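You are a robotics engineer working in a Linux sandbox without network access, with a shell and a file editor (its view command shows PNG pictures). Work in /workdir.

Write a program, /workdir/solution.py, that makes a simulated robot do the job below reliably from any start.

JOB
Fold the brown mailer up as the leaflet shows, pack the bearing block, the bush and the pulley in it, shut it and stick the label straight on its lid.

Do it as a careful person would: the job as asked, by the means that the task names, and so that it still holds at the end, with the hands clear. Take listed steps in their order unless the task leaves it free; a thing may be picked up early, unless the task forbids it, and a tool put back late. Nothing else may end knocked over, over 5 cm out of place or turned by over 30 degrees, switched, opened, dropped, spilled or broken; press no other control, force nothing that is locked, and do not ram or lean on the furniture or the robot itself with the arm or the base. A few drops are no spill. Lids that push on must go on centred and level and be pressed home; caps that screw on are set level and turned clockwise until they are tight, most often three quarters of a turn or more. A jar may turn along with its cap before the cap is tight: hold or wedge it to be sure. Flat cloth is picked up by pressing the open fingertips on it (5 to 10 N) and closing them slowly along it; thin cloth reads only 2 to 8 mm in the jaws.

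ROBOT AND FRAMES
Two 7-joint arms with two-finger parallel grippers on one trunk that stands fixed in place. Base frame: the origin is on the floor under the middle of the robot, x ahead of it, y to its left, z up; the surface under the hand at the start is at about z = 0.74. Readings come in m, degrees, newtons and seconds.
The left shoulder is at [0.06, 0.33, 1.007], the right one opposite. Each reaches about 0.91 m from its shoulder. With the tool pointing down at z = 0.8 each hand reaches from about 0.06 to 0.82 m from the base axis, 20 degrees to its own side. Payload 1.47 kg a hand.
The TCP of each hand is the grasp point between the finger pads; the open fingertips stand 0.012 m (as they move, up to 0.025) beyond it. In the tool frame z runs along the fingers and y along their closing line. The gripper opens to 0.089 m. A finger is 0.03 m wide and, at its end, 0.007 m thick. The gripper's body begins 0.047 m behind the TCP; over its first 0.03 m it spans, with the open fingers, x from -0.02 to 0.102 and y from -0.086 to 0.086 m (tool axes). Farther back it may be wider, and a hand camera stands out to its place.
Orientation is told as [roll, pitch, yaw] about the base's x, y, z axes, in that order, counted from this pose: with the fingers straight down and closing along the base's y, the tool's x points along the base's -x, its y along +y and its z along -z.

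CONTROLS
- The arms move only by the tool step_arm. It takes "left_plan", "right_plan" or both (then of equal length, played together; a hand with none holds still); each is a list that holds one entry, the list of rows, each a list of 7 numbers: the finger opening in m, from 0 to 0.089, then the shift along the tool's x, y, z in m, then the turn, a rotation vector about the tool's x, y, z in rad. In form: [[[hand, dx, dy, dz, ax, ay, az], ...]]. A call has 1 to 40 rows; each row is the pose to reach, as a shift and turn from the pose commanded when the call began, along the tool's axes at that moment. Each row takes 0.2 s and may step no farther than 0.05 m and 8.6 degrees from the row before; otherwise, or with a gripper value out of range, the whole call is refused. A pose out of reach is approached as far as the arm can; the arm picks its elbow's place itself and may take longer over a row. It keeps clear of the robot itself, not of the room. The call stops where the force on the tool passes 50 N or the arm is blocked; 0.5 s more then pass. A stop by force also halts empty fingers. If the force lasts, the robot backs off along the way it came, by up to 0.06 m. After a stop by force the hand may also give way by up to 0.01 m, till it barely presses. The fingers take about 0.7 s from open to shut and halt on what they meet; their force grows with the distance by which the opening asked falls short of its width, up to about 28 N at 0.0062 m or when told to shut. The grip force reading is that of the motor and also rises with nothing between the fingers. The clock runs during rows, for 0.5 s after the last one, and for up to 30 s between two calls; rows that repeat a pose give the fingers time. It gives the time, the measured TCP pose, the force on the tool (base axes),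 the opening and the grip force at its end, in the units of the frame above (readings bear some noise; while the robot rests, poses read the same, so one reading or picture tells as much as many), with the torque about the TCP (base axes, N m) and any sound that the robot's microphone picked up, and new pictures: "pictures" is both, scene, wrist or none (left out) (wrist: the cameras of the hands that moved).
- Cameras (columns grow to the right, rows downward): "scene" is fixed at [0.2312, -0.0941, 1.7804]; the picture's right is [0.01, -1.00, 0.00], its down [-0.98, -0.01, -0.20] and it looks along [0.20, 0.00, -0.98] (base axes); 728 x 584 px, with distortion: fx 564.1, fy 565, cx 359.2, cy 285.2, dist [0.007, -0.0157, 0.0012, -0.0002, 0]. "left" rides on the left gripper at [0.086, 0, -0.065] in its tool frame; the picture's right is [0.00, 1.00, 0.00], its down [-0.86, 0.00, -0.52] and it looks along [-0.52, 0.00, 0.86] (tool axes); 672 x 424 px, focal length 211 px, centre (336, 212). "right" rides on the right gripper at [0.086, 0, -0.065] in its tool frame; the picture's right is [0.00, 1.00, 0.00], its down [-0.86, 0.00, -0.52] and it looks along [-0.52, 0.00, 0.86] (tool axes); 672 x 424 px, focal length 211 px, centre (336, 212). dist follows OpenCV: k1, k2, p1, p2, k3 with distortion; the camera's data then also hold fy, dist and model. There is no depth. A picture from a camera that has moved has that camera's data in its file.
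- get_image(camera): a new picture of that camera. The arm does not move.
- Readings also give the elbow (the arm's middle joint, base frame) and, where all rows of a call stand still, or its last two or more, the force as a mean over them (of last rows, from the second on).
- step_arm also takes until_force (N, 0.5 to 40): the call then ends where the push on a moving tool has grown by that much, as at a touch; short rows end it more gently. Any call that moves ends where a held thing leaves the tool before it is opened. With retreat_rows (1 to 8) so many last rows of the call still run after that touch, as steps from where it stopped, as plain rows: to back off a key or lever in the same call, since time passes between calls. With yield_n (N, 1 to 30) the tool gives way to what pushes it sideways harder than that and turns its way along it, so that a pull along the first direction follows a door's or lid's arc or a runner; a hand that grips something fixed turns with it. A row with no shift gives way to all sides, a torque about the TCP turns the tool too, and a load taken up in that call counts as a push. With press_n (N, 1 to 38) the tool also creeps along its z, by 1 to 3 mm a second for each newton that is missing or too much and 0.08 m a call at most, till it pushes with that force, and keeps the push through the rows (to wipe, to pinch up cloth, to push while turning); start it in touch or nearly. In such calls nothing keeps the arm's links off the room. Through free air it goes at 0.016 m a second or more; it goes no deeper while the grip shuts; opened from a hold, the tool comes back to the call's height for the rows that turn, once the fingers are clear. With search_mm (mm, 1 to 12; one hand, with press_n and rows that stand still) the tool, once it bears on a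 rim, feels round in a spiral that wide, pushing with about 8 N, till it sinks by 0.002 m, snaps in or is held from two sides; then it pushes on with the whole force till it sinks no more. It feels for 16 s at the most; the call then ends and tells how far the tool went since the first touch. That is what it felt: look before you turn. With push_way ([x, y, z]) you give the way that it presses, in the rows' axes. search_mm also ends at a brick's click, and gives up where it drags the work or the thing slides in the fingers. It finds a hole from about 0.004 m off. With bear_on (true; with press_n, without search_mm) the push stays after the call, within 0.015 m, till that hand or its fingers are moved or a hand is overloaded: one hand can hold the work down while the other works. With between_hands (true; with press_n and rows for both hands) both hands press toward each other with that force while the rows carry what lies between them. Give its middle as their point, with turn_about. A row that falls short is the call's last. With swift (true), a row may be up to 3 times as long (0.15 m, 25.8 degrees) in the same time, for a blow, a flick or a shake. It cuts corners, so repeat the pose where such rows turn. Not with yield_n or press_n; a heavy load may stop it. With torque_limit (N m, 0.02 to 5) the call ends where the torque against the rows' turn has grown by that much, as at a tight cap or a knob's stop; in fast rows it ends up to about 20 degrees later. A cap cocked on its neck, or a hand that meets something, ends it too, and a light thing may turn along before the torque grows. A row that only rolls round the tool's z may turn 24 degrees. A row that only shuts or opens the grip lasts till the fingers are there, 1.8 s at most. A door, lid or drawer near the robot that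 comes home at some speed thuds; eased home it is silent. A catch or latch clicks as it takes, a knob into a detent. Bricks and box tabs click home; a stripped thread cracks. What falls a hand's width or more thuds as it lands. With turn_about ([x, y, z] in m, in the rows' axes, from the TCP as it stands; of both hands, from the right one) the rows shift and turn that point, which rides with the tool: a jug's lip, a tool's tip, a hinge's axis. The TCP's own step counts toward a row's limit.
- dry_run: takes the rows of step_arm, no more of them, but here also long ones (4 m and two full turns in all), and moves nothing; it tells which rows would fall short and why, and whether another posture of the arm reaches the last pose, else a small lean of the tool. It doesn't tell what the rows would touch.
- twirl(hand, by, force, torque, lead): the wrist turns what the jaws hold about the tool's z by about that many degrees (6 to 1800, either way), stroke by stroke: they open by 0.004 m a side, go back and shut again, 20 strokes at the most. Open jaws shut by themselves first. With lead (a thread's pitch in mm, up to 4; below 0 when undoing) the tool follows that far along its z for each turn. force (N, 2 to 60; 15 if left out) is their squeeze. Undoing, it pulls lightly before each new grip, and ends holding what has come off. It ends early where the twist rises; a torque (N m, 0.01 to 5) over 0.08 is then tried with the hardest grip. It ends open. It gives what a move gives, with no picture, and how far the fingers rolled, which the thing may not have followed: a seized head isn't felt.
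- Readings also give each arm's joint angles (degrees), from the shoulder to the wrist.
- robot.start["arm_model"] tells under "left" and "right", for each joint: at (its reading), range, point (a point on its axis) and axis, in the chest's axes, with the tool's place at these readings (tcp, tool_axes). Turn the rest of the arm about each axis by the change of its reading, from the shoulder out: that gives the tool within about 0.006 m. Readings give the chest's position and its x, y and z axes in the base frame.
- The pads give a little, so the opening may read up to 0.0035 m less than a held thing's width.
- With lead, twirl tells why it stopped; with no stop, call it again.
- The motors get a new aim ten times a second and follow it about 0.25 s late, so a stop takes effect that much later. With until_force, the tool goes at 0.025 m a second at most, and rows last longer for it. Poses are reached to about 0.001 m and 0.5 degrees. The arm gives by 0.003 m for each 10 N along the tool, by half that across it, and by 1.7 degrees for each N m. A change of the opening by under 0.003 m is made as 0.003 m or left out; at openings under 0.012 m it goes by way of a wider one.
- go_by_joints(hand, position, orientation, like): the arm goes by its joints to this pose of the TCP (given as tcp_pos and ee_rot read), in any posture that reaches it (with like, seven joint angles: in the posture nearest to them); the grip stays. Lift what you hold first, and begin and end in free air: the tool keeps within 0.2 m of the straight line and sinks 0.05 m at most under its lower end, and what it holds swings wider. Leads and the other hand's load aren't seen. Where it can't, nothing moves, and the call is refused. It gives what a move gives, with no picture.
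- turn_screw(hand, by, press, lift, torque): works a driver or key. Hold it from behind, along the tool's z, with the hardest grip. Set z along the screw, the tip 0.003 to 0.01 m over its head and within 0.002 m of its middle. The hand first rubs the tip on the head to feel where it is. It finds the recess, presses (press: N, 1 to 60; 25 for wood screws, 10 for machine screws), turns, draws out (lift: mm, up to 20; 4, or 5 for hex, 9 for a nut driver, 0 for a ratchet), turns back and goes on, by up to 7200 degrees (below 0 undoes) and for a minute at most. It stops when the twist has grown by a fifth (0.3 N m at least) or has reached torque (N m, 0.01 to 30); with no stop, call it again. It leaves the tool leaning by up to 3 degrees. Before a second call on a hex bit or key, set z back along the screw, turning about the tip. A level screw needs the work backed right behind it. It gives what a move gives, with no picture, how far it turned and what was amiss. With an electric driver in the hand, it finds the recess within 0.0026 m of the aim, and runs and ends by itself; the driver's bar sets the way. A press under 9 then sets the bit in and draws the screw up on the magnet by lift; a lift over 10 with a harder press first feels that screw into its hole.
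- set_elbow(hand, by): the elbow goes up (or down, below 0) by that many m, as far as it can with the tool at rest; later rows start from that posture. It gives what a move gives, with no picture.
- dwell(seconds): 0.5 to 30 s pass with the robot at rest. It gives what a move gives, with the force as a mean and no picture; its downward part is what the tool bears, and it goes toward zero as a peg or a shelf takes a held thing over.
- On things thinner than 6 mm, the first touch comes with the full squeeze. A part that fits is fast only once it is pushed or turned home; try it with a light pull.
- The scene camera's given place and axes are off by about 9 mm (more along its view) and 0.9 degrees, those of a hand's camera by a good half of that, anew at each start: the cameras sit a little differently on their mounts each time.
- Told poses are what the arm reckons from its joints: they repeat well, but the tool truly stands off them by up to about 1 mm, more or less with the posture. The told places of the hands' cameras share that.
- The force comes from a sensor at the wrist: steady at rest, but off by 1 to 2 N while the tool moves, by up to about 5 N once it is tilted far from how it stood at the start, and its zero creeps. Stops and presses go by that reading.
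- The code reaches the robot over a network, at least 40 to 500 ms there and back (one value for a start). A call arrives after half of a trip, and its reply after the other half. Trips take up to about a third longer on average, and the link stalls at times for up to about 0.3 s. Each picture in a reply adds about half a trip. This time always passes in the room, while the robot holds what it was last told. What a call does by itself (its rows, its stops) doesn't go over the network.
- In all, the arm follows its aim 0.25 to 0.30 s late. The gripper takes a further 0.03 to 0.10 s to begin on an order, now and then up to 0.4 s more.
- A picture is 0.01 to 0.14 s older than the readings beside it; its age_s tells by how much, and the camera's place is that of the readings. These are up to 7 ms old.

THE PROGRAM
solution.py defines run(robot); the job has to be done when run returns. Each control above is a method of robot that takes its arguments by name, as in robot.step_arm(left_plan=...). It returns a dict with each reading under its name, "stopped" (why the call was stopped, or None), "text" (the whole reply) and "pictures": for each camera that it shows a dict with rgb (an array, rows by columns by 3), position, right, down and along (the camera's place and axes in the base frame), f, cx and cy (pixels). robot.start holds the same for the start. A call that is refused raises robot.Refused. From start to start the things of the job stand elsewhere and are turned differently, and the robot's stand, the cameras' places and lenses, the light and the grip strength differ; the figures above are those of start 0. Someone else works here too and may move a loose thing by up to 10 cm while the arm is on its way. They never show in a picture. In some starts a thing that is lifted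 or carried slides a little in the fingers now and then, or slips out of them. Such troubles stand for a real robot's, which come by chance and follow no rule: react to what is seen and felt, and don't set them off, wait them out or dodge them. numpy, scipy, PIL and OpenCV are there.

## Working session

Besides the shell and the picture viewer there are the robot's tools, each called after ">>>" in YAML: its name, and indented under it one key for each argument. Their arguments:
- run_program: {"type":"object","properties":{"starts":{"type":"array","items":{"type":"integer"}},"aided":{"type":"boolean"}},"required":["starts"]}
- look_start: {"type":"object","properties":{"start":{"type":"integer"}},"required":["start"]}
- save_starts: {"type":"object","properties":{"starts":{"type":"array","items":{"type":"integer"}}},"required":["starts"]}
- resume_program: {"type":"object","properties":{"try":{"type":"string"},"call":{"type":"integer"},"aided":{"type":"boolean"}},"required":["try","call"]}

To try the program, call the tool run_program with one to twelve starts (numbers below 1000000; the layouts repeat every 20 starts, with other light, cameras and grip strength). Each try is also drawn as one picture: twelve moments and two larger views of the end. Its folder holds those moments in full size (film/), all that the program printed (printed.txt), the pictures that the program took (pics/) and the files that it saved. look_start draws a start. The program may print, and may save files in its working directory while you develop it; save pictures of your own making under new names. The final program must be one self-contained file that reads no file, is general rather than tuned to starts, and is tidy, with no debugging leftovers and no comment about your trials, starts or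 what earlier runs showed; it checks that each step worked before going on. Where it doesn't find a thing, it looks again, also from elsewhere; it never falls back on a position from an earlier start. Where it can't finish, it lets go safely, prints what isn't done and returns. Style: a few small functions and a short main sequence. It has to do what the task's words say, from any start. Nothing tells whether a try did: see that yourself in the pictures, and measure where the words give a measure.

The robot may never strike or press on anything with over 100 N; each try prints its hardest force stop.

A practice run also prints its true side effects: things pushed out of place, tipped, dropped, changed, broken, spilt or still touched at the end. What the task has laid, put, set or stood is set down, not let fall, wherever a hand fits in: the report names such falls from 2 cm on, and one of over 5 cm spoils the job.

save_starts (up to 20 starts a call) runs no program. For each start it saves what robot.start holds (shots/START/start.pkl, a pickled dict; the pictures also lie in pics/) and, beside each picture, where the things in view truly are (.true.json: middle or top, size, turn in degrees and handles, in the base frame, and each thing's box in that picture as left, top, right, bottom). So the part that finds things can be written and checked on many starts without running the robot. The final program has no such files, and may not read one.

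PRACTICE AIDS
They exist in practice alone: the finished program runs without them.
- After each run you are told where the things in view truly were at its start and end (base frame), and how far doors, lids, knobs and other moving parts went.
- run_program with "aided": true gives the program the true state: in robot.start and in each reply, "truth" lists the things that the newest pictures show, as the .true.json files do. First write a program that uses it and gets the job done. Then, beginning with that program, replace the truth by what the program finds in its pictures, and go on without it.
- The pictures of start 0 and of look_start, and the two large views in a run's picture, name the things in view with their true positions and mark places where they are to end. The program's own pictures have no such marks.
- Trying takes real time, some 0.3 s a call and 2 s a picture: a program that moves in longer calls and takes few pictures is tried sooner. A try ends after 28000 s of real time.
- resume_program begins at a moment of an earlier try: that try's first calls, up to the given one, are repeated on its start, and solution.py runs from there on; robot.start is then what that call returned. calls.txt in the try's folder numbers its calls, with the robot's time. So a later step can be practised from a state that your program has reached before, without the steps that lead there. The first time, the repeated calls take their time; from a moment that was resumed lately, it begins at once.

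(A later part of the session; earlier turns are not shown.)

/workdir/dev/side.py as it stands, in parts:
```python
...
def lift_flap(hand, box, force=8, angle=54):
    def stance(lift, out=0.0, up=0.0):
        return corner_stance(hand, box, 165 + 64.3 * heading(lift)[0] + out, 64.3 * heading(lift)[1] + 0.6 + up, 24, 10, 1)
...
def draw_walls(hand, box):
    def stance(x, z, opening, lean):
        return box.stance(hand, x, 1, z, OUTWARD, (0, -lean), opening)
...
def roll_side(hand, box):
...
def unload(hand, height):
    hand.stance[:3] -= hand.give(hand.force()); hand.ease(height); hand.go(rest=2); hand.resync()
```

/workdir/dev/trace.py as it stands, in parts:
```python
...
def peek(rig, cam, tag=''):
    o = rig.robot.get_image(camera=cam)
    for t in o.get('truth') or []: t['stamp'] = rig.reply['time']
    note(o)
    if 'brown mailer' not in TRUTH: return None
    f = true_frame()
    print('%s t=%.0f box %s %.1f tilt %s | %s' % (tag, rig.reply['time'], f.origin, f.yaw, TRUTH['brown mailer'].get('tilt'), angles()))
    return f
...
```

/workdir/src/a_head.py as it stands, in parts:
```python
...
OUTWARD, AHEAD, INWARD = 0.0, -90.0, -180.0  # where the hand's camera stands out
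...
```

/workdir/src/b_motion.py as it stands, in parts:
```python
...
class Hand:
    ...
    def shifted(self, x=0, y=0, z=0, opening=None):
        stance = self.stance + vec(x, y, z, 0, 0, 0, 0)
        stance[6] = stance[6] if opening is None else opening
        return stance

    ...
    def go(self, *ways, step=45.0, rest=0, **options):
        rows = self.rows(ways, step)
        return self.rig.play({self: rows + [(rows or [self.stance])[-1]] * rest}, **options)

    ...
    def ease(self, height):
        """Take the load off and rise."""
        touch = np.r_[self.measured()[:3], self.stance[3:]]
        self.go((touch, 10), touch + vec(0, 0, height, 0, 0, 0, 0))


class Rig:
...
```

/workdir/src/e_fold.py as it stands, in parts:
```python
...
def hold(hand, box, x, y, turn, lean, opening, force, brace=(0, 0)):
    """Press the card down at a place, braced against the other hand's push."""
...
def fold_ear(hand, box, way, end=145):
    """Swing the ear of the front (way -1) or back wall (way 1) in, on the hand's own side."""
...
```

```bash
cd /workdir && ls && cat mk2.sh && wc -l src/* dev/* && cat src/a_head.py src/b_motion.py
```

```text
__pycache__
dev
geo.py
mk.sh
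mk2.sh
mont.py
pics
rect.py
runs
shots
solution.py
src
start0
t1.py
t2.py
tab.py
#!/bin/bash
cd /workdir; cat src/*.py dev/trace.py "$@" > solution.py; python3 -m py_compile solution.py && echo ok; date +%T
   43 src/a_head.py
  181 src/b_motion.py
   42 src/d_place.py
   72 src/e_fold.py
   25 dev/e1.py
   15 dev/e10.py
   34 dev/e2.py
   25 dev/e3.py
   19 dev/e4.py
   37 dev/e5.py
   26 dev/e5b.py
   18 dev/e6.py
   23 dev/e7.py
   39 dev/e8.py
   36 dev/e9.py
   17 dev/gripview.py
   39 dev/kin.py
   71 dev/lib0.py
   38 dev/m1.py
   16 dev/m2.py
    4 dev/m3.py
   51 dev/side.py
   32 dev/trace.py
  903 total
"""Fold a cardboard mailer, pack three parts in it, shut it and label it.

Lengths are in mm and angles in degrees. The mailer's frame has its origin on the table under the
middle of the base panel, x along the box and y toward the lid. A stance is seven numbers: the
place of the fingertips, the turn of the hand, its lean along x and y, and the finger opening.
"""
import re

import cv2
import numpy as np
from scipy.optimize import least_squares
from scipy.spatial.transform import Rotation

TABLE = 740.0
REACH = 695.0  # of a wrist from its shoulder
OUTWARD, AHEAD, INWARD = 0.0, -90.0, -180.0  # where the hand's camera stands out
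DOWN = np.diag([-1.0, 1.0, -1.0])


class Trouble(Exception):
    """A step did not work."""


def vec(*values):
    return np.array(values, float)


def heading(angle):
    return vec(np.cos(np.radians(angle)), np.sin(np.radians(angle)))


def rotation(axis, angle):
    return cv2.Rodrigues(np.radians(angle) * np.asarray(axis, float))[0]


def turned(xy, angle):
    return np.asarray(xy, float) @ rotation((0, 0, 1), angle)[:2, :2].T


def wrap(angle, period=360.0):
    return (angle + period / 2) % period - period / 2


# ---------------------------------------------------------------- moving the arms

def tip_length(opening):
    """How far the fingertips stand beyond the TCP."""
    return np.sqrt(55.0 ** 2 - (opening / 2 - 8.9) ** 2) - 29.77


def tool_pose(stance):
    """TCP and tool axes of a stance in the base frame."""
    axes = rotation((-stance[5], stance[4], 0), 1) @ rotation((0, 0, 1), stance[3]) @ DOWN
    return stance[:3] - axes[:, 2] * tip_length(stance[6]), axes


def natural_joints(side, stance):
    """Joint angles of an unswung posture that comes near a stance."""
    tcp, axes = tool_pose(stance)
    wrist = tcp - 250 * axes[:, 2] - vec(60, -330 * side, 0)
    bearing = np.degrees(np.arctan2(wrist[1], wrist[0]))
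    return [side * bearing, 0, 0, 115, 0, 65, np.clip(side * (bearing - stance[3]) - 180, -170, 170)]


def row_count(change, step):
    """How many rows a change of stance takes."""
    lean = np.hypot(*change[4:6])
    shift = np.linalg.norm(change[:3]) + 0.45 * lean + 0.3 * abs(change[6])
    only_rolls = np.abs(np.delete(change, 3)).max() < 1e-6
    return int(max(shift / step, np.hypot(change[3], lean) / (23 if only_rolls else 8.2)) - 1e-6) + 1


class Hand:
    def __init__(self, rig, name):
        self.rig, self.name = rig, name
        self.side = 1 if name == 'right' else -1
        self.shoulder = vec(60, -330 * self.side)
        turn = -self.side * (rig.reply[name + '_joint angles'][6] + 180)
        self.stance = vec(0, 0, 0, turn, 0, 0, np.clip(self.opening(), 0, 89))
        self.zero = np.zeros(3)
        self.resync()

    def measured(self):
        reply = self.rig.reply
        axes = Rotation.from_euler('xyz', reply[self.name + '_ee_rot'], degrees=True).as_matrix() @ DOWN
        back = -axes[:, 2]
        lean = back[:2] / np.sinc(np.arccos(min(back[2], 1)) / np.pi) * 180 / np.pi
        flat = rotation((lean[1], -lean[0], 0), 1) @ axes @ DOWN
        turn = self.stance[3] + wrap(np.degrees(np.arctan2(flat[1, 0], flat[0, 0])) - self.stance[3])
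        tip = 1000 * vec(*reply[self.name + '_tcp_pos']) - back * tip_length(self.stance[6])
        return np.r_[tip, turn, lean, self.stance[6]]

    def resync(self):
        self.stance = self.measured()

    def force(self):
        reply = self.rig.reply
        return vec(*reply.get(self.name + '_mean force', reply[self.name + '_force'])) - self.zero

    def opening(self):
        return 1000 * self.rig.reply[self.name + '_opening']

    def shifted(self, x=0, y=0, z=0, opening=None):
        stance = self.stance + vec(x, y, z, 0, 0, 0, 0)
        stance[6] = stance[6] if opening is None else opening
        return stance

    def rows(self, ways, step=45.0):
        """Rows along stances; a way is a stance, or a stance with the longest step toward it."""
        rows, last = [], self.stance
        for way in ways:
            goal, longest = way if isinstance(way, tuple) else (way, step)
            rows += list(np.linspace(last, goal, row_count(goal - last, longest) + 1)[1:])
            last = goal
        return rows

    def go(self, *ways, step=45.0, rest=0, **options):
        rows = self.rows(ways, step)
        return self.rig.play({self: rows + [(rows or [self.stance])[-1]] * rest}, **options)

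    def jump(self, stance):
        """Go by the joints, which also brings the arm back to an unswung posture."""
        tcp, axes = tool_pose(np.r_[stance[:6], self.stance[6]])
        self.rig.reply = self.rig.robot.go_by_joints(
            hand=self.name, position=(tcp / 1000).tolist(),
            orientation=Rotation.from_matrix(axes @ DOWN).as_euler('xyz', degrees=True).tolist(),
            like=[float(q) for q in natural_joints(self.side, stance)])
        self.stance = np.r_[stance[:6], self.stance[6]]

    def give(self, force):
        """How far the arm yields to a force on the fingertips."""
        reach = self.stance[:2] - self.shoulder
        axes = rotation((0, 0, 1), np.degrees(np.arctan2(reach[1], reach[0])))
        far = np.linalg.norm(reach) / 500
        return axes @ vec((0.68, 0, 0.36 * far), (0, 0.7 * far ** 2, 0), (0.36 * far, 0, 0.68 * far)) @ axes.T @ force

    def tare(self):
        self.zero = self.zero + self.force()

    def bear(self, force, within):
        """Lean on what the fingertips touch until it pushes back with this force."""
        for _ in range(4):
            missing = force - self.force()
            if np.linalg.norm(missing) < within:
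                return
            self.go(self.shifted(*-self.give(missing)), step=4, rest=2)

    def ease(self, height):
        """Take the load off and rise."""
        touch = np.r_[self.measured()[:3], self.stance[3:]]
        self.go((touch, 10), touch + vec(0, 0, height, 0, 0, 0, 0))


class Rig:
    def __init__(self, robot):
        self.robot, self.reply = robot, robot.start
        self.hands = self.left, self.right = Hand(self, 'left'), Hand(self, 'right')

    def other(self, hand):
        return self.left if hand is self.right else self.right

    def together(self, ways, **options):
        """Move both hands in step; a way is their stances with the longest step toward them."""
        plans = {hand: [hand.stance] for hand in self.hands}
        for stances, step in ways:
            count = max(row_count(stances[hand] - plans[hand][-1], step) for hand in self.hands)
            for hand, rows in plans.items():
                rows += list(np.linspace(rows[-1], stances[hand], count + 1)[1:])
        return self.play({hand: rows[1:] for hand, rows in plans.items()}, **options)

    def play(self, plans, **options):
        """Play rows for one hand or both. Tells whether the call ended at a touch."""
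        length = max(len(rows) for rows in plans.values())
        plans = {hand: rows + (rows or [hand.stance])[-1:] * (length - len(rows)) for hand, rows in plans.items()}
        done = 0
        while done < length:
            call = {}
            for hand, rows in plans.items():
                tcp, axes = tool_pose(hand.stance)
                call[hand.name + '_plan'] = [[
                    [row[6] / 1000, *(axes.T @ (pose[0] - tcp) / 1000), *Rotation.from_matrix(axes.T @ pose[1]).as_rotvec()]
                    for row, pose in ((row, tool_pose(row)) for row in rows[done:done + 40])]]
            call = {key: np.array(plan).tolist() for key, plan in call.items()}
            self.reply = self.robot.step_arm(**call, **options)
            stopped = self.reply['stopped'] or ''
            short = 'out of reach' in self.reply['text']
            found = re.search(r'row (\d+)', self.reply['text']) if stopped or short else None
            done = done + int(found.group(1)) if found else min(done + 40, length)
            for hand, rows in plans.items():
                hand.stance = rows[done - 1].copy()
                if stopped or short:
                    hand.resync()
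            trace(self, plans, options)
            if short:
                raise Trouble('a pose is out of reach')
            if 'held thing left' in stopped:
                done -= 1
            elif stopped and 'until_force' in options and 'limit' not in stopped:
                return True
            elif stopped:
                raise Trouble('the arm was stopped: ' + stopped)
        return False


class Frame:
    """A place and a turn on the table. For a hand, x counts toward that hand's own side."""

    def __init__(self, x, y, yaw):
        self.origin, self.yaw = vec(x, y), yaw

    def point(self, x, y, z=0.0):
        return np.r_[self.origin + turned((x, y), self.yaw), TABLE + z]

    def direction(self, hand, x, y):
        return np.r_[turned((-hand.side * x, y), self.yaw), 0]

    def stance(self, hand, x, y, z, turn, lean=(0, 0), opening=0):
        """The stance whose lowest fingertip corner is at height z; far out, the hand leans to get there."""
        stance = np.r_[self.point(-hand.side * x, y, z), wrap(self.yaw - 90) - hand.side * (270 + turn),
                       self.direction(hand, *lean)[:2], opening]
        reach = stance[:2] + 4.3 * stance[4:6] - hand.shoulder
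        stance[4:6] -= reach * max(0.0, 1 - REACH / np.linalg.norm(reach)) / 4.3
        stance[2] += np.abs(tool_pose(stance)[1][2, :2]) @ (15, 7 + opening / 2)
        return stance
```

```bash
cd /workdir && cat src/d_place.py src/e_fold.py dev/trace.py dev/side.py dev/m3.py dev/m1.py
```

```text
# ---------------------------------------------------------------- bringing the blank into place

HUB = (0.0, 37.0)  # middle of the smallest circle round the blank


def course(box, goal, pivot):
    """Small steps that take the blank to the pivot, turn it there and take it on to the goal."""
    turn = wrap(goal.yaw - box.yaw)
    marks = [np.r_[box.point(*HUB)[:2], 0]] + [np.r_[pivot, 0], np.r_[pivot, turn]] * int(abs(turn) > 6)
    marks.append(np.r_[goal.point(*HUB)[:2], turn])
    steps = [marks[0]]
    for start, end in zip(marks, marks[1:]):
        steps += list(np.linspace(start, end, int(np.linalg.norm((end - start) * (1, 1, 3)) / 18) + 2)[1:])
    return [Frame(*(step[:2] - turned(HUB, box.yaw + step[2])), box.yaw + step[2]) for step in steps]


def in_corners(rig, box, flip, slant, gap=0.0, z=0.0):
    """Stances with a closed hand in each of two opposite corners between an ear and a side flap."""
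    frame = Frame(*box.origin, box.yaw + flip)
    return {hand: frame.stance(hand, 152.5 + gap, hand.side * slant * (71 + gap), z, AHEAD) for hand in rig.hands}


def shove(rig, box, goal, pivot):
    """Slide the blank as far along its course as one grip of both hands allows."""
    steps = course(box, goal, pivot)

    def scope(grip):
        for count, step in enumerate(steps):
            left, right = in_corners(rig, step, *grip).values()
            if left[1] - right[1] < 115 or max(np.hypot(*left[4:6]), np.hypot(*right[4:6])) > 28:
                return count, 0
        return len(steps), left[1] - right[1]

    grip = max(((flip, slant) for flip in (0, 180) for slant in (-1, 1)), key=scope)
    steps = steps[:scope(grip)[0]]
    ways = [(in_corners(rig, box, *grip, gap, z), step) for gap, z, step in ((12, 90, 45), (12, 10, 45), (12, 0, 6), (0, 0, 6))]
    ways += [(in_corners(rig, step, *grip), 45) for step in steps + steps[-1:]]
    ways += [(in_corners(rig, steps[-1], *grip, gap, z), 45) for gap, z in ((6, 3), (6, 60))]
    rig.together([way for way in ways[:1]])
    rig.together(ways[1:])


# ---------------------------------------------------------------- folding

def hold(hand, box, x, y, turn, lean, opening, force, brace=(0, 0)):
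    """Press the card down at a place, braced against the other hand's push."""
    hand.go(*[box.stance(hand, x, y, z, turn, lean, opening) for z in (100, 14)], rest=2)
    hand.tare()
    hand.go(box.stance(hand, x, y, 2.5, turn, lean, opening), step=6)
    hand.bear(box.direction(hand, *brace) + vec(0, 0, force), 4)
    felt(hand, box, 'hold')


def pry(hand, box, edge, hinge, force, angle, turn, lean=(0, 0)):
    """Lift a flap off the table by the friction of the closed fingertips on its edge."""
    edge, hinge = vec(*edge, 0), vec(*hinge, 0)
    length = np.linalg.norm(edge - hinge)
    outward = (edge - hinge) / length

    def stance(lift, out=0.0, up=0.0):
        return box.stance(hand, *(hinge + (length * heading(lift)[0] + 7 + out) * outward
                                  + vec(0, 0, length * heading(lift)[1] + up)), turn, lean)

    def push(lift):
        return force * (heading(lift)[0] * box.direction(hand, *outward[:2]) + vec(0, 0, heading(lift)[1]))

    hand.go(stance(0, 7, 80), stance(0, 7, 10), rest=2)
    hand.tare()
    hand.go((stance(0, 7, -0.7), 6), (stance(0, 0, -0.7), 2.5))
    hand.bear(push(0) + vec(0, 0, 2), 0.12 * force + 0.5)
    felt(hand, box, 'bite')
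    offset = hand.stance[:3] - stance(0)[:3] + hand.give(push(0))
    hand.go(*[stance(lift) + np.r_[offset - hand.give(push(lift)), 0, 0, 0, 0]
              for lift in np.linspace(0, angle, int(angle / 11) + 2)[1:]], step=49)
    felt(hand, box, 'pried'); peek(hand.rig, hand.name, 'top')
    hand.go(stance(angle, 4, 4), stance(angle, 18, 10))


def swing(length, angle):
    """Fingertip place (outward from the hinge, height) that holds a wall at an angle."""
    cos, sin = heading(angle)
    if angle <= 90:
        return length * cos + 1.5 * sin + 13, max(2.0, length * sin - np.interp(angle, (45, 80), (30, 15)))
    proud = 1.5 + max(0.0, 6 * sin + 9 * cos)
    return (length - 15) * cos + proud * sin + 7, 1.5 + (length - 15) * sin - proud * cos


def sweep(hand, box, way, x, length, start, end, lean, dwell=2):
    """Swing the front (way -1) or back wall (way 1) up and over, and let it come back."""
    def stance(angle, out=0.0, up=0.0):
        reach, z = swing(length, angle)
        return box.stance(hand, x, way * (54 + reach + out), z + up, OUTWARD, lean)

    back = 0.6 * (end - 15) - 5
    hand.go(stance(start, 15, 70), stance(start, 15, 12), (stance(start, 8), 10),
            *[(stance(a), 30) for a in np.linspace(start, end, int((end - start) / 10) + 2)], rest=dwell)
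    felt(hand, box, 'swept'); peek(hand.rig, hand.name, 'bent')
    hand.go(*[stance(a) for a in np.linspace(end, back, int((end - back) / 12) + 2)[1:]], stance(back, 15), stance(back, 15, 40), step=35)


def fold_ear(hand, box, way, end=145):
    """Swing the ear of the front (way -1) or back wall (way 1) in, on the hand's own side."""
    def stance(angle, out=0.0, up=0.0):
        cos, sin = heading(angle)
        y = 62 - 36 * sin + 8 * np.clip(2 * cos, -1, 1) + out
        return box.stance(hand, 95 + 36 * cos + 14, way * y, 9 + up + 3 * sin, OUTWARD, (30, 0))

    aside = stance(0, 28) + np.r_[box.direction(hand, 15, 0), 0, 0, 0, 0]
    hand.go(aside + vec(0, 0, 75, 0, 0, 0, 0), aside + vec(0, 0, 10, 0, 0, 0, 0), stance(0, 28),
            *[stance(a) for a in np.linspace(0, end, 8)], step=25, rest=2)
    felt(hand, box, 'ear'); peek(hand.rig, hand.name, 'ear bent')
    hand.go(stance(110), stance(80), stance(80) + np.r_[box.direction(hand, 70, 0), 0, 0, 0, 0] + vec(0, 0, 50, 0, 0, 0, 0), step=30)
TRUTH = {}
VERBOSE = [0]
def note(o):
    for t in o.get('truth') or []: TRUTH[t['name']] = t
def trace(rig, plans, options):
    o = rig.reply; note(o)
    extra = [e for e in o['text'].split('chest axes')[1].split('\n')[1:] if e.strip() and not e.startswith(('pictures', 'truth', 'stops so far')) and 'joints allow' not in e and 'as much as was asked' not in e]
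    if extra: print('  >> t=%.0f' % o['time'], ' | '.join(extra)[:220])
    for h in plans:
        q = o[h.name + '_joint angles']
        if abs(q[6]) > 171 or abs(q[2]) > 70: print('  posture t=%.0f' % o['time'], h.name, np.round(q).astype(int).tolist())
def angles():
    short = lambda n: ''.join(w[0] for w in n.split()[2:]) if len(n.split()) > 3 else n.split()[2]
    return ' '.join('%s=%.0f' % (short(n), t['now']) for n, t in sorted(TRUTH.items()) if 'now' in t and abs(t['now']) > 0.7)
def true_frame():
    m = TRUTH['brown mailer']; c = 1000 * vec(*m['centre'][:2]); y = [m['yaw']]
    for n, t in TRUTH.items():
        if n.endswith(('front wall', 'back wall', 'outer wall')) and t.get('stamp') == m.get('stamp'):
            y.append(m['yaw'] + wrap(np.degrees(np.arctan2(t['axis'][1], t['axis'][0])) - m['yaw'], 90))
    return Frame(*c, float(np.mean(y)))
def peek(rig, cam, tag=''):
    o = rig.robot.get_image(camera=cam)
    for t in o.get('truth') or []: t['stamp'] = rig.reply['time']
    note(o)
    if 'brown mailer' not in TRUTH: return None
    f = true_frame()
    print('%s t=%.0f box %s %.1f tilt %s | %s' % (tag, rig.reply['time'], f.origin, f.yaw, TRUTH['brown mailer'].get('tilt'), angles()))
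    return f
def felt(hand, box, tag):
    m = hand.measured(); F = hand.force(); s = vec(-hand.side, 1)
    print('   %s: tip %s %.1f err %s F %s %.1f op %.1f' % (tag, (turned(m[:2] - box.origin, -box.yaw) * s).round(1), m[2] - TABLE, (np.r_[turned((m - hand.stance)[:2], -box.yaw) * s, (m - hand.stance)[2]]).round(1), (turned(F[:2], -box.yaw) * s).round(1), F[2], hand.opening()))
np.set_printoptions(precision=2, suppress=True, linewidth=170)
def corner_stance(hand, box, x, z, opening, lean, finger):
    """Stance with the pad's tip of the outer (1) or inner (-1) finger at (x, z)."""
    cos, sin = heading(lean)
    stance = box.stance(hand, x - finger * opening / 2 * cos, 0, 0, AHEAD, (lean, 0), opening)
    stance[2] += z + finger * opening / 2 * sin - (7 + opening / 2) * abs(sin)
    return stance
def lift_flap(hand, box, force=8, angle=54):
    def stance(lift, out=0.0, up=0.0):
        return corner_stance(hand, box, 165 + 64.3 * heading(lift)[0] + out, 64.3 * heading(lift)[1] + 0.6 + up, 24, 10, 1)
    def push(lift):
        return force * (heading(lift)[0] * box.direction(hand, 1, 0) + vec(0, 0, heading(lift)[1]))
    hand.go(stance(0, 8, 80), stance(0, 8, 10), rest=2)
    hand.tare()
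    hand.go((stance(0, 8), 6), (stance(0, 1), 2.5))
    hand.bear(push(0) + vec(0, 0, 1.5), 1.3)
    felt(hand, box, 'bite')
    offset = hand.stance[:3] - stance(0)[:3] + hand.give(push(0))
    hand.go(*[stance(a) + np.r_[offset - hand.give(push(0.6 * a)), 0, 0, 0, 0] for a in np.linspace(0, angle, 7)[1:]], step=12, rest=2)
    felt(hand, box, 'pried'); peek(hand.rig, hand.name, '')
    hand.go(stance(angle, 4, 4), stance(angle, 18, 10), stance(0, 10, 25))
    peek(hand.rig, hand.name, 'rest')
    def scoop(lift, r):
        return corner_stance(hand, box, 98.3 + r * heading(lift)[0] - 4.5, r * heading(lift)[1] - 11, 36, 20, 1)
    hand.go(scoop(7, 140), (scoop(7, 130), 5))
    for a, r in ((15, 128), (25, 126), (35, 125), (48, 122)):
        hand.go(scoop(a, r), step=10, rest=2)
        felt(hand, box, 'scoop'); peek(hand.rig, hand.name, '')
    hand.go(scoop(35, 127), scoop(20, 135), scoop(20, 150), hand.shifted(z=40))
    peek(hand.rig, hand.name, 'lifted')
def draw_walls(hand, box):
    def stance(x, z, opening, lean):
        return box.stance(hand, x, 1, z, OUTWARD, (0, -lean), opening)
    hand.go(stance(103, 110, 66, 0), stance(103, 74, 66, 0), rest=2)
    hand.tare()
    hand.go(*[stance(*a) for a in ((103, 61, 66, 0), (100, 57, 48, 2), (96, 52, 30, 5), (92, 47, 13, 9))], step=4, rest=2)
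    felt(hand, box, 'draw')
    hand.bear(vec(0, 0, 16), 4)
    felt(hand, box, 'drawn'); peek(hand.rig, hand.name, '')
def roll_side(hand, box):
    st = lambda x, z, op, lean: corner_stance(hand, box, x + 7 * heading(lean)[0], z - 7 * heading(lean)[1], op, lean, -1)
    hand.go(st(235, 110, 23, 15), st(230, 28, 23, 22), rest=2); hand.tare()
    hand.go(*[st(x, z, 23, 22) for x, z in ((205, 32), (185, 45), (160, 66), (135, 81), (110, 88))], step=16, rest=2)
    felt(hand, box, 'up'); peek(hand.rig, hand.name, '')
    for a in ((97, 88, 23, 20), (87, 86, 23, 18), (79, 81, 23, 15), (74, 73, 23, 12), (72, 62, 23, 8), (72, 48, 23, 4), (73, 34, 21, 0), (80, 30, 14, 0), (86, 24, 4, 0)):
        hand.go(st(*a), step=5, rest=2)
        felt(hand, box, 'roll %d %d' % a[:2])
        peek(hand.rig, hand.name, '')
    hand.go(hand.shifted(opening=25), rest=3)
    peek(hand.rig, hand.name, 'opened')
def unload(hand, height):
    hand.stance[:3] -= hand.give(hand.force()); hand.ease(height); hand.go(rest=2); hand.resync()
def run(robot):
    rig = Rig(robot); L, R = rig.left, rig.right
    box = peek(rig, 'right', 'start')
    lift_flap(R, box)
def stand_walls(rig, box, W, H):
    hold(H, box, -15, 90, OUTWARD, (8, 6), 16, 30, (0, 3))
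    W.go(box.stance(W, 120, -130, 130, OUTWARD))
    box = peek(rig, W.name, 'held')
    pry(W, box, (32, -117), (32, 54), 8, 72, OUTWARD)
    W.go(box.stance(W, 150, -100, 190, OUTWARD))
    H.ease(90)
    hold(H, box, -8, 30, OUTWARD, (8, 5), 10, 35, (0, 7))
    box = peek(rig, W.name, 'held')
    pry(W, box, (32, -117), (32, -54), 15, 68, OUTWARD)
    sweep(W, box, -1, 72, 63, 20, 145, (12, 0))
    box = peek(rig, W.name, 'front done')
    W.go(box.stance(W, 200, -60, 130, OUTWARD), box.stance(W, 200, 200, 130, OUTWARD))
    H.ease(90)
    hold(H, box, 185, 0, OUTWARD, (8, 0), 40, 25)
    sweep(W, box, 1, 110, 158, 16, 150, (10, 0))
    W.go(box.stance(W, 240, 60, 190, OUTWARD))
    box = peek(rig, W.name, 'back done')
    H.ease(110)
    H.go(box.stance(H, 185, -20, 130, AHEAD))
    return box
def run(robot):
    rig = Rig(robot); L, R = rig.left, rig.right; note(robot.start)
    box = true_frame(); goal = Frame(480, 25, 90)
    rig.together([({h: np.r_[h.stance[:3], -h.side * 180, h.stance[4:]] for h in rig.hands}, 45)])
    shove(rig, box, goal, (443, 25))
    box = peek(rig, 'right', 'shoved')
    rig.together([({h: box.stance(h, 200, -30, 150, OUTWARD) for h in rig.hands}, 45)])
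    box = stand_walls(rig, box, R, L)
    hold(L, box, 45, 0, AHEAD, (8, 0), 20, 30)
    box = peek(rig, 'left', 'held')
    R.go(box.stance(R, 200, -60, 110, OUTWARD, (30, 0)))
    fold_ear(R, box, -1, 150); peek(rig, 'right', 'front ear')
    fold_ear(R, box, 1, 150); peek(rig, 'right', 'back ear')
    R.go(box.stance(R, 240, 0, 100, AHEAD))
    box = peek(rig, 'left', 'held')
    pry(R, box, (229.5, 0), (98.3, 0), 6, 62, AHEAD)
    peek(rig, 'right', 'pried')
```

```bash
cd /workdir && ls runs | tail -20; tail -30 runs/053_start16/calls.txt | cut -c1-200; cat runs/053_start16/printed.txt; cat dev/m2.py; cat mont.py
```

```text
034_start17
035_start13
036_start13
037_start13
038_start13
039_start16
040_start16
041_start16
042_start16
043_start16
044_start16
045_start16
046_start16
047_start16
048_start16
049_start16
050_start16
051_start16
052_start16
053_start16
56 104.1 s step_arm
57 108.5 s step_arm
58 108.7 s get_image
59 110.6 s step_arm
60 110.8 s get_image
61 115.8 s step_arm
62 116.0 s get_image
63 118.1 s step_arm
64 118.3 s get_image
65 121.6 s step_arm
66 121.8 s get_image
67 123.9 s step_arm
68 125.8 s step_arm
69 127.3 s step_arm
70 128.8 s step_arm
71 131.2 s step_arm
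72 131.5 s get_image
73 132.9 s step_arm
74 133.1 s get_image
75 134.8 s step_arm
76 136.4 s step_arm
77 136.7 s get_image
78 138.6 s step_arm
79 138.8 s get_image
80 140.8 s step_arm
81 140.9 s get_image
82 142.8 s step_arm
83 143.0 s get_image
84 145.1 s step_arm
85 145.4 s get_image
start t=122 box [478.  41.] 103.3 tilt 0 | bw=62 fw=69 lbe=75 lfe=77 lid=3 rbe=-1 rfe=-1
   bite: tip [216.   -0.2] 2.8 err [ 5.3 -1.2  0.6] F [6.8 0.3] 1.9 op 25.1
   pried: tip [189.3   0.1] 54.9 err [ 4.1 -2.4  3.6] F [5.5 0.1] 5.2 op 24.8
 t=131 box [478.  41.] 103.3 tilt 0 | bw=62 fw=69 lbe=75 lfe=77 liw=39 llw=1 lwt=17 lid=3 rbe=-1 rfe=-1
rest t=133 box [478.  41.] 103.3 tilt 0 | bw=62 fw=69 lbe=75 lfe=77 liw=15 llw=1 lwt=2 lid=3 rbe=-1 rfe=-1
   scoop: tip [201.   -0.1] 28.1 err [ 0.4 -0.1 -0.2] F [1.3 0.4] 0.8 op 36.3
 t=136 box [478.  41.] 103.3 tilt 0 | bw=62 fw=69 lbe=75 lfe=77 liw=20 llw=1 low=2 lwt=7 lid=3 rbe=-1 rfe=-1
   scoop: tip [191.4  -0.4] 48.7 err [ 0.3 -0.4  0.3] F [1.2 1. ] 0.5 op 36.3
 t=139 box [478.  41.] 103.3 tilt 0 | bw=62 fw=69 lbe=75 lfe=77 liw=25 llw=1 low=8 lwt=10 lid=3 rbe=-1 rfe=-1
   scoop: tip [179.2  -0. ] 67.4 err [-0.1 -0.   0.6] F [1.  0.8] 0.4 op 36.3
 t=141 box [478.  41.] 103.3 tilt 0 | bw=62 fw=69 lbe=75 lfe=77 liw=29 llw=1 low=15 lwt=12 lid=3 rbe=-1 rfe=-1
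   scoop: tip [159.4  -0.3] 86.2 err [ 0.9 -0.3  0.4] F [1.7 0.9] 0.8 op 36.3
 t=143 box [478.  41.] 103.3 tilt 0 | bw=62 fw=69 lbe=75 lfe=77 liw=33 llw=1 low=25 lwt=14 lid=3 rbe=-1 rfe=-1
lifted t=145 box [478.  41.] 103.3 tilt 0 | bw=62 fw=69 lbe=75 lfe=77 liw=17 llw=1 low=25 lwt=5 lid=3 rbe=-1 rfe=-1
def run(robot):
    rig = Rig(robot); L, R = rig.left, rig.right; note(robot.start)
    box = Frame(540, 2, 86.3)
    R.go(box.stance(R, 240, 60, 190, OUTWARD))
    L.stance[:3] += -L.give(L.force())
    L.ease(110); L.go(rest=2); L.resync()
    L.go(box.stance(L, 185, -20, 130, AHEAD))
    hold(L, box, 45, 0, AHEAD, (8, 0), 20, 30)
    box = peek(rig, 'left', 'held')
    R.go(box.stance(R, 220, -60, 110, OUTWARD, (30, 0)))
    fold_ear(R, box, -1); peek(rig, 'right', 'front ear')
    fold_ear(R, box, 1); peek(rig, 'right', 'back ear')
    R.go(box.stance(R, 240, 0, 100, AHEAD))
    box = peek(rig, 'left', 'held')
    pry(R, box, (229.5, 0), (98.3, 0), 6, 62, AHEAD)
    peek(rig, 'right', 'pried')
import sys,glob
from PIL import Image
# usage: mont.py cols scale files...
cols=int(sys.argv[1]); sc=float(sys.argv[2]); ims=[]
for f in sys.argv[3:]:
    box=None
    if ':' in f: f,b=f.split(':'); box=tuple(map(int,b.split(',')))
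    for ff in sorted(glob.glob(f)):
        im=Image.open(ff).convert('RGB')
        if box: im=im.crop(box)
        ims.append(im.resize((int(im.width*sc),int(im.height*sc)),Image.LANCZOS))
w=max(i.width for i in ims); h=max(i.height for i in ims)
W=Image.new('RGB',(w*cols,h*((len(ims)+cols-1)//cols)))
for i,im in enumerate(ims): W.paste(im,((i%cols)*w,(i//cols)*h))
W.save('/workdir/pics/a.png'); print(W.size,len(ims))
```

```bash
cd /workdir && cat > dev/m3.py <<'EOF'
def run(robot):
    rig = Rig(robot); L, R = rig.left, rig.right
    box = peek(rig, 'right', 'start')
    R.go(R.shifted(z=40))
    unload(L, 110)
    L.go(box.stance(L, 200, -20, 130, AHEAD))
    hold(R, box, 35, 0, AHEAD, (8, 0), 20, 30)
    box = peek(rig, 'right', 'held')
    L.go(box.stance(L, 200, -60, 110, OUTWARD, (30, 0)))
    fold_ear(L, box, -1, 150)
    fold_ear(L, box, 1, 150)
    L.go(box.stance(L, 240, 0, 100, AHEAD))
    box = peek(rig, 'right', 'held')
    lift_flap(L, box)
    L.go(box.stance(L, 150, 0, 130, OUTWARD))
    draw_walls(L, box)
    R.ease(120)
    box = peek(rig, 'right', 'before roll')
    roll_side(R, box)
EOF
./mk2.sh dev/side.py dev/m3.py
```

```text
ok
09:31:00
```

>>> resume_program:
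  try: "053_start16"
  call: 84
  aided: true

```text
start 16: the program ran to its end; ended at 250 s after 70 calls; force stops 0; side effects: ship box left inner is still touched; picture: runs/054_start16/film.png
truly, at the start (base frame, m): brown mailer middle [0.513, 0.027, 0.741], turned 136.0 degrees; bearing block middle [0.321, 0.324, 0.748], turned 22.0 degrees; brown mailer inside top [0.51, 0.024, 0.743], turned 136.0 degrees; bush middle [0.435, 0.433, 0.748], turned 132.0 degrees; pulley middle [0.582, 0.345, 0.748], turned -136.0 degrees; label middle [0.416, -0.36, 0.815], turned -90.0 degrees; brown mailer left back ear middle [0.54, -0.116, 0.741], turned to 0.0 degrees (shut 90.0, open 0.0); brown mailer back wall middle [0.454, -0.035, 0.741], turned to -0.0 degrees (shut 90.0, open 0.0); brown mailer left lid wing middle [0.475, -0.171, 0.741], turned to 0.0 degrees (shut 90.0, open 0.0); brown mailer lid middle [0.396, -0.095, 0.741], turned to -0.0 degrees (shut 90.0, open 0.0); brown mailer left outer wall middle [0.607, -0.063, 0.741], turned to -0.0 degrees (shut 90.0, open 0.0); brown mailer left wall top middle [0.632, -0.087, 0.741], turned to 0.0 degrees (shut 90.0, open 0.0); brown mailer left inner wall middle [0.657, -0.111, 0.741], turned to 0.0 degrees (shut 90.0, open 0.0); brown mailer tuck flap middle [0.34, -0.153, 0.741], turned to -0.0 degrees (shut 90.0, open 0.0); brown mailer left front ear middle [0.657, 0.006, 0.741], turned to -0.0 degrees (shut 90.0, open 0.0); brown mailer right inner wall middle [0.369, 0.165, 0.741], turned to 0.0 degrees (shut 90.0, open 0.0)
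truly, at the end (base frame, m): brown mailer middle [0.45, 0.154, 0.741], turned 102.0 degrees; brown mailer inside top [0.446, 0.153, 0.743], turned 102.0 degrees; label middle [0.416, -0.36, 0.815], turned -90.0 degrees; brown mailer left inner wall middle [0.492, -0.04, 0.754], turned to 11.9 degrees (shut 90.0, open 0.0); brown mailer left wall top middle [0.485, -0.007, 0.745], turned to 1.9 degrees (shut 90.0, open 0.0); brown mailer front wall middle [0.513, 0.167, 0.771], turned to 71.6 degrees (shut 90.0, open 0.0); brown mailer back wall middle [0.384, 0.139, 0.77], turned to 65.1 degrees (shut 90.0, open 0.0); brown mailer left front ear middle [0.512, 0.064, 0.777], turned to 76.2 degrees (shut 90.0, open 0.0); brown mailer left outer wall middle [0.478, 0.027, 0.743], turned to 2.6 degrees (shut 90.0, open 0.0); brown mailer left back ear middle [0.427, 0.045, 0.779], turned to 75.2 degrees (shut 90.0, open 0.0); brown mailer lid middle [0.351, 0.132, 0.847], turned to 1.4 degrees (shut 90.0, open 0.0); brown mailer right front ear middle [0.47, 0.26, 0.777], turned to 77.2 degrees (shut 90.0, open 0.0); brown mailer right back ear middle [0.384, 0.242, 0.779], turned to 76.2 degrees (shut 90.0, open 0.0); brown mailer left lid wing middle [0.375, 0.025, 0.847], turned to 1.0 degrees (shut 90.0, open 0.0); brown mailer right outer wall middle [0.423, 0.28, 0.746], turned to 8.1 degrees (shut 90.0, open 0.0); brown mailer right lid wing middle [0.328, 0.24, 0.847], turned to -0.6 degrees (shut 90.0, open 0.0)
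truly, parts that move: brown mailer left back ear turns from 90 (shut) to 0 (open) degrees: 0 at the start, 0 to 75.4 on the way, 75.2 at the end; brown mailer back wall turns from 90 (shut) to 0 (open) degrees: -0 at the start, -0 to 83.7 on the way, 65.1 at the end; brown mailer left lid wing turns from 90 (shut) to 0 (open) degrees: 0 at the start, 0 to 1.1 on the way, 1 at the end; brown mailer lid turns from 90 (shut) to 0 (open) degrees: -0 at the start, -0 to 3.2 on the way, 1.4 at the end; brown mailer left outer wall turns from 90 (shut) to 0 (open) degrees: -0 at the start, -0 to 25.2 on the way, 2.6 at the end; brown mailer left wall top turns from 90 (shut) to 0 (open) degrees: 0 at the start, 0 to 16.8 on the way, 1.9 at the end; brown mailer left inner wall turns from 90 (shut) to 0 (open) degrees: 0 at the start, 0 to 38.9 on the way, 11.9 at the end; brown mailer tuck flap turns from 90 (shut) to 0 (open) degrees: -0 at the start, -0 to -0 on the way, -0 at the end
t=3
  >> t=221 stopped in row 6 (right hand): the held thing left the tool; the commanded pose is now the measured one
before roll t=222 box [478.  41.] 103.3 tilt 0 | bw=83 fw=91 lbe=75 lfe=76 liw=17 llw=1 low=2 lwt=5 lid=1 rbe=86 rfe=90 riw=19 row=9 rwt=3
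   up: tip [127.4  -0.7] 81.0 err [ 0.2 -0.7 -0. ] F [-0.1  0.3] 0.0 op 23.1
 t=228 box [456. 137.] 103.3 tilt 8 | bw=66 fw=72 lbe=75 lfe=76 liw=18 llw=1 low=11 lwt=6 lid=1 rbe=76 rfe=77 riw=19 row=9 rwt=3
   roll 97 88: tip [114.9  -0.1] 82.0 err [ 0.5 -0.1  0.3] F [-0.   0.4] 0.2 op 23.1
 t=230 box [451. 151.] 102.1 tilt 0 | bw=65 fw=72 lbe=75 lfe=76 liw=17 llw=1 low=7 lwt=5 lid=1 rbe=76 rfe=77 riw=19 row=9 rwt=3
   roll 87 86: tip [104.7   0.3] 80.1 err [ 0.1  0.3 -0.2] F [-0.2  0.5] 0.2 op 23.1
 t=232 box [451. 151.] 102.1 tilt 0 | bw=65 fw=72 lbe=75 lfe=76 liw=17 llw=1 low=7 lwt=5 lid=1 rbe=76 rfe=77 riw=19 row=9 rwt=3
   roll 79 81: tip [96.8 -0.6] 76.3 err [-0.1 -0.6  0.1] F [0.1 0.4] -0.0 op 23.1
 t=235 box [451. 151.] 102.1 tilt 0 | bw=65 fw=72 lbe=75 lfe=76 liw=17 llw=1 low=7 lwt=5 lid=1 rbe=76 rfe=77 riw=19 row=8 rwt=3
   roll 74 73: tip [92.1 -0. ] 69.4 err [-0.  -0.   0.2] F [-0.1  0.4] -0.2 op 23.1
 t=237 box [451. 151.] 102.1 tilt 0 | bw=65 fw=72 lbe=75 lfe=76 liw=17 llw=1 low=7 lwt=5 lid=1 rbe=76 rfe=77 riw=19 row=8 rwt=3
   roll 72 62: tip [90.1 -0.3] 59.4 err [-0.2 -0.3 -0. ] F [-0.1  0.1] 0.1 op 23.1
 t=239 box [451. 151.] 102.1 tilt 0 | bw=65 fw=72 lbe=75 lfe=76 liw=17 llw=1 low=7 lwt=5 lid=1 rbe=76 rfe=77 riw=19 row=8 rwt=3
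   roll 72 48: tip [90.4 -0.1] 46.5 err [-0.1 -0.1 -0.2] F [-0.2  0.4] 0.3 op 23.1
 t=241 box [451. 151.] 102.1 tilt 0 | bw=65 fw=72 lbe=75 lfe=76 liw=17 llw=1 low=7 lwt=5 lid=1 rbe=76 rfe=77 riw=19 row=8 rwt=3
   roll 73 34: tip [90.2 -0.4] 33.7 err [-0.3 -0.4 -0.3] F [-0.1  0.1] 0.2 op 20.1
 t=243 box [450. 154.] 102.1 tilt 0 | bw=65 fw=72 lbe=75 lfe=76 liw=15 llw=1 low=5 lwt=4 lid=1 rbe=76 rfe=77 riw=19 row=8 rwt=3
   roll 80 30: tip [94.1 -0.4] 29.9 err [ 0.1 -0.4 -0.1] F [-0.3  0.2] 0.2 op 13.9
 t=245 box [450. 154.] 102.1 tilt 0 | bw=65 fw=72 lbe=75 lfe=76 liw=13 llw=1 low=5 lwt=3 lid=1 rbe=76 rfe=77 riw=19 row=8 rwt=3
   roll 86 24: tip [95.   0.2] 24.2 err [-0.   0.2  0.2] F [-0.3  0. ] 0.2 op 3.6
 t=247 box [450. 154.] 102.1 tilt 0 | bw=65 fw=72 lbe=75 lfe=76 liw=13 llw=1 low=3 lwt=3 lid=1 rbe=76 rfe=77 riw=19 row=8 rwt=3
opened t=249 box [450. 154.] 102.1 tilt 0 | bw=65 fw=72 lbe=75 lfe=76 liw=12 llw=1 low=3 lwt=2 lid=1 rbe=76 rfe=77 riw=19 row=8 rwt=3
```

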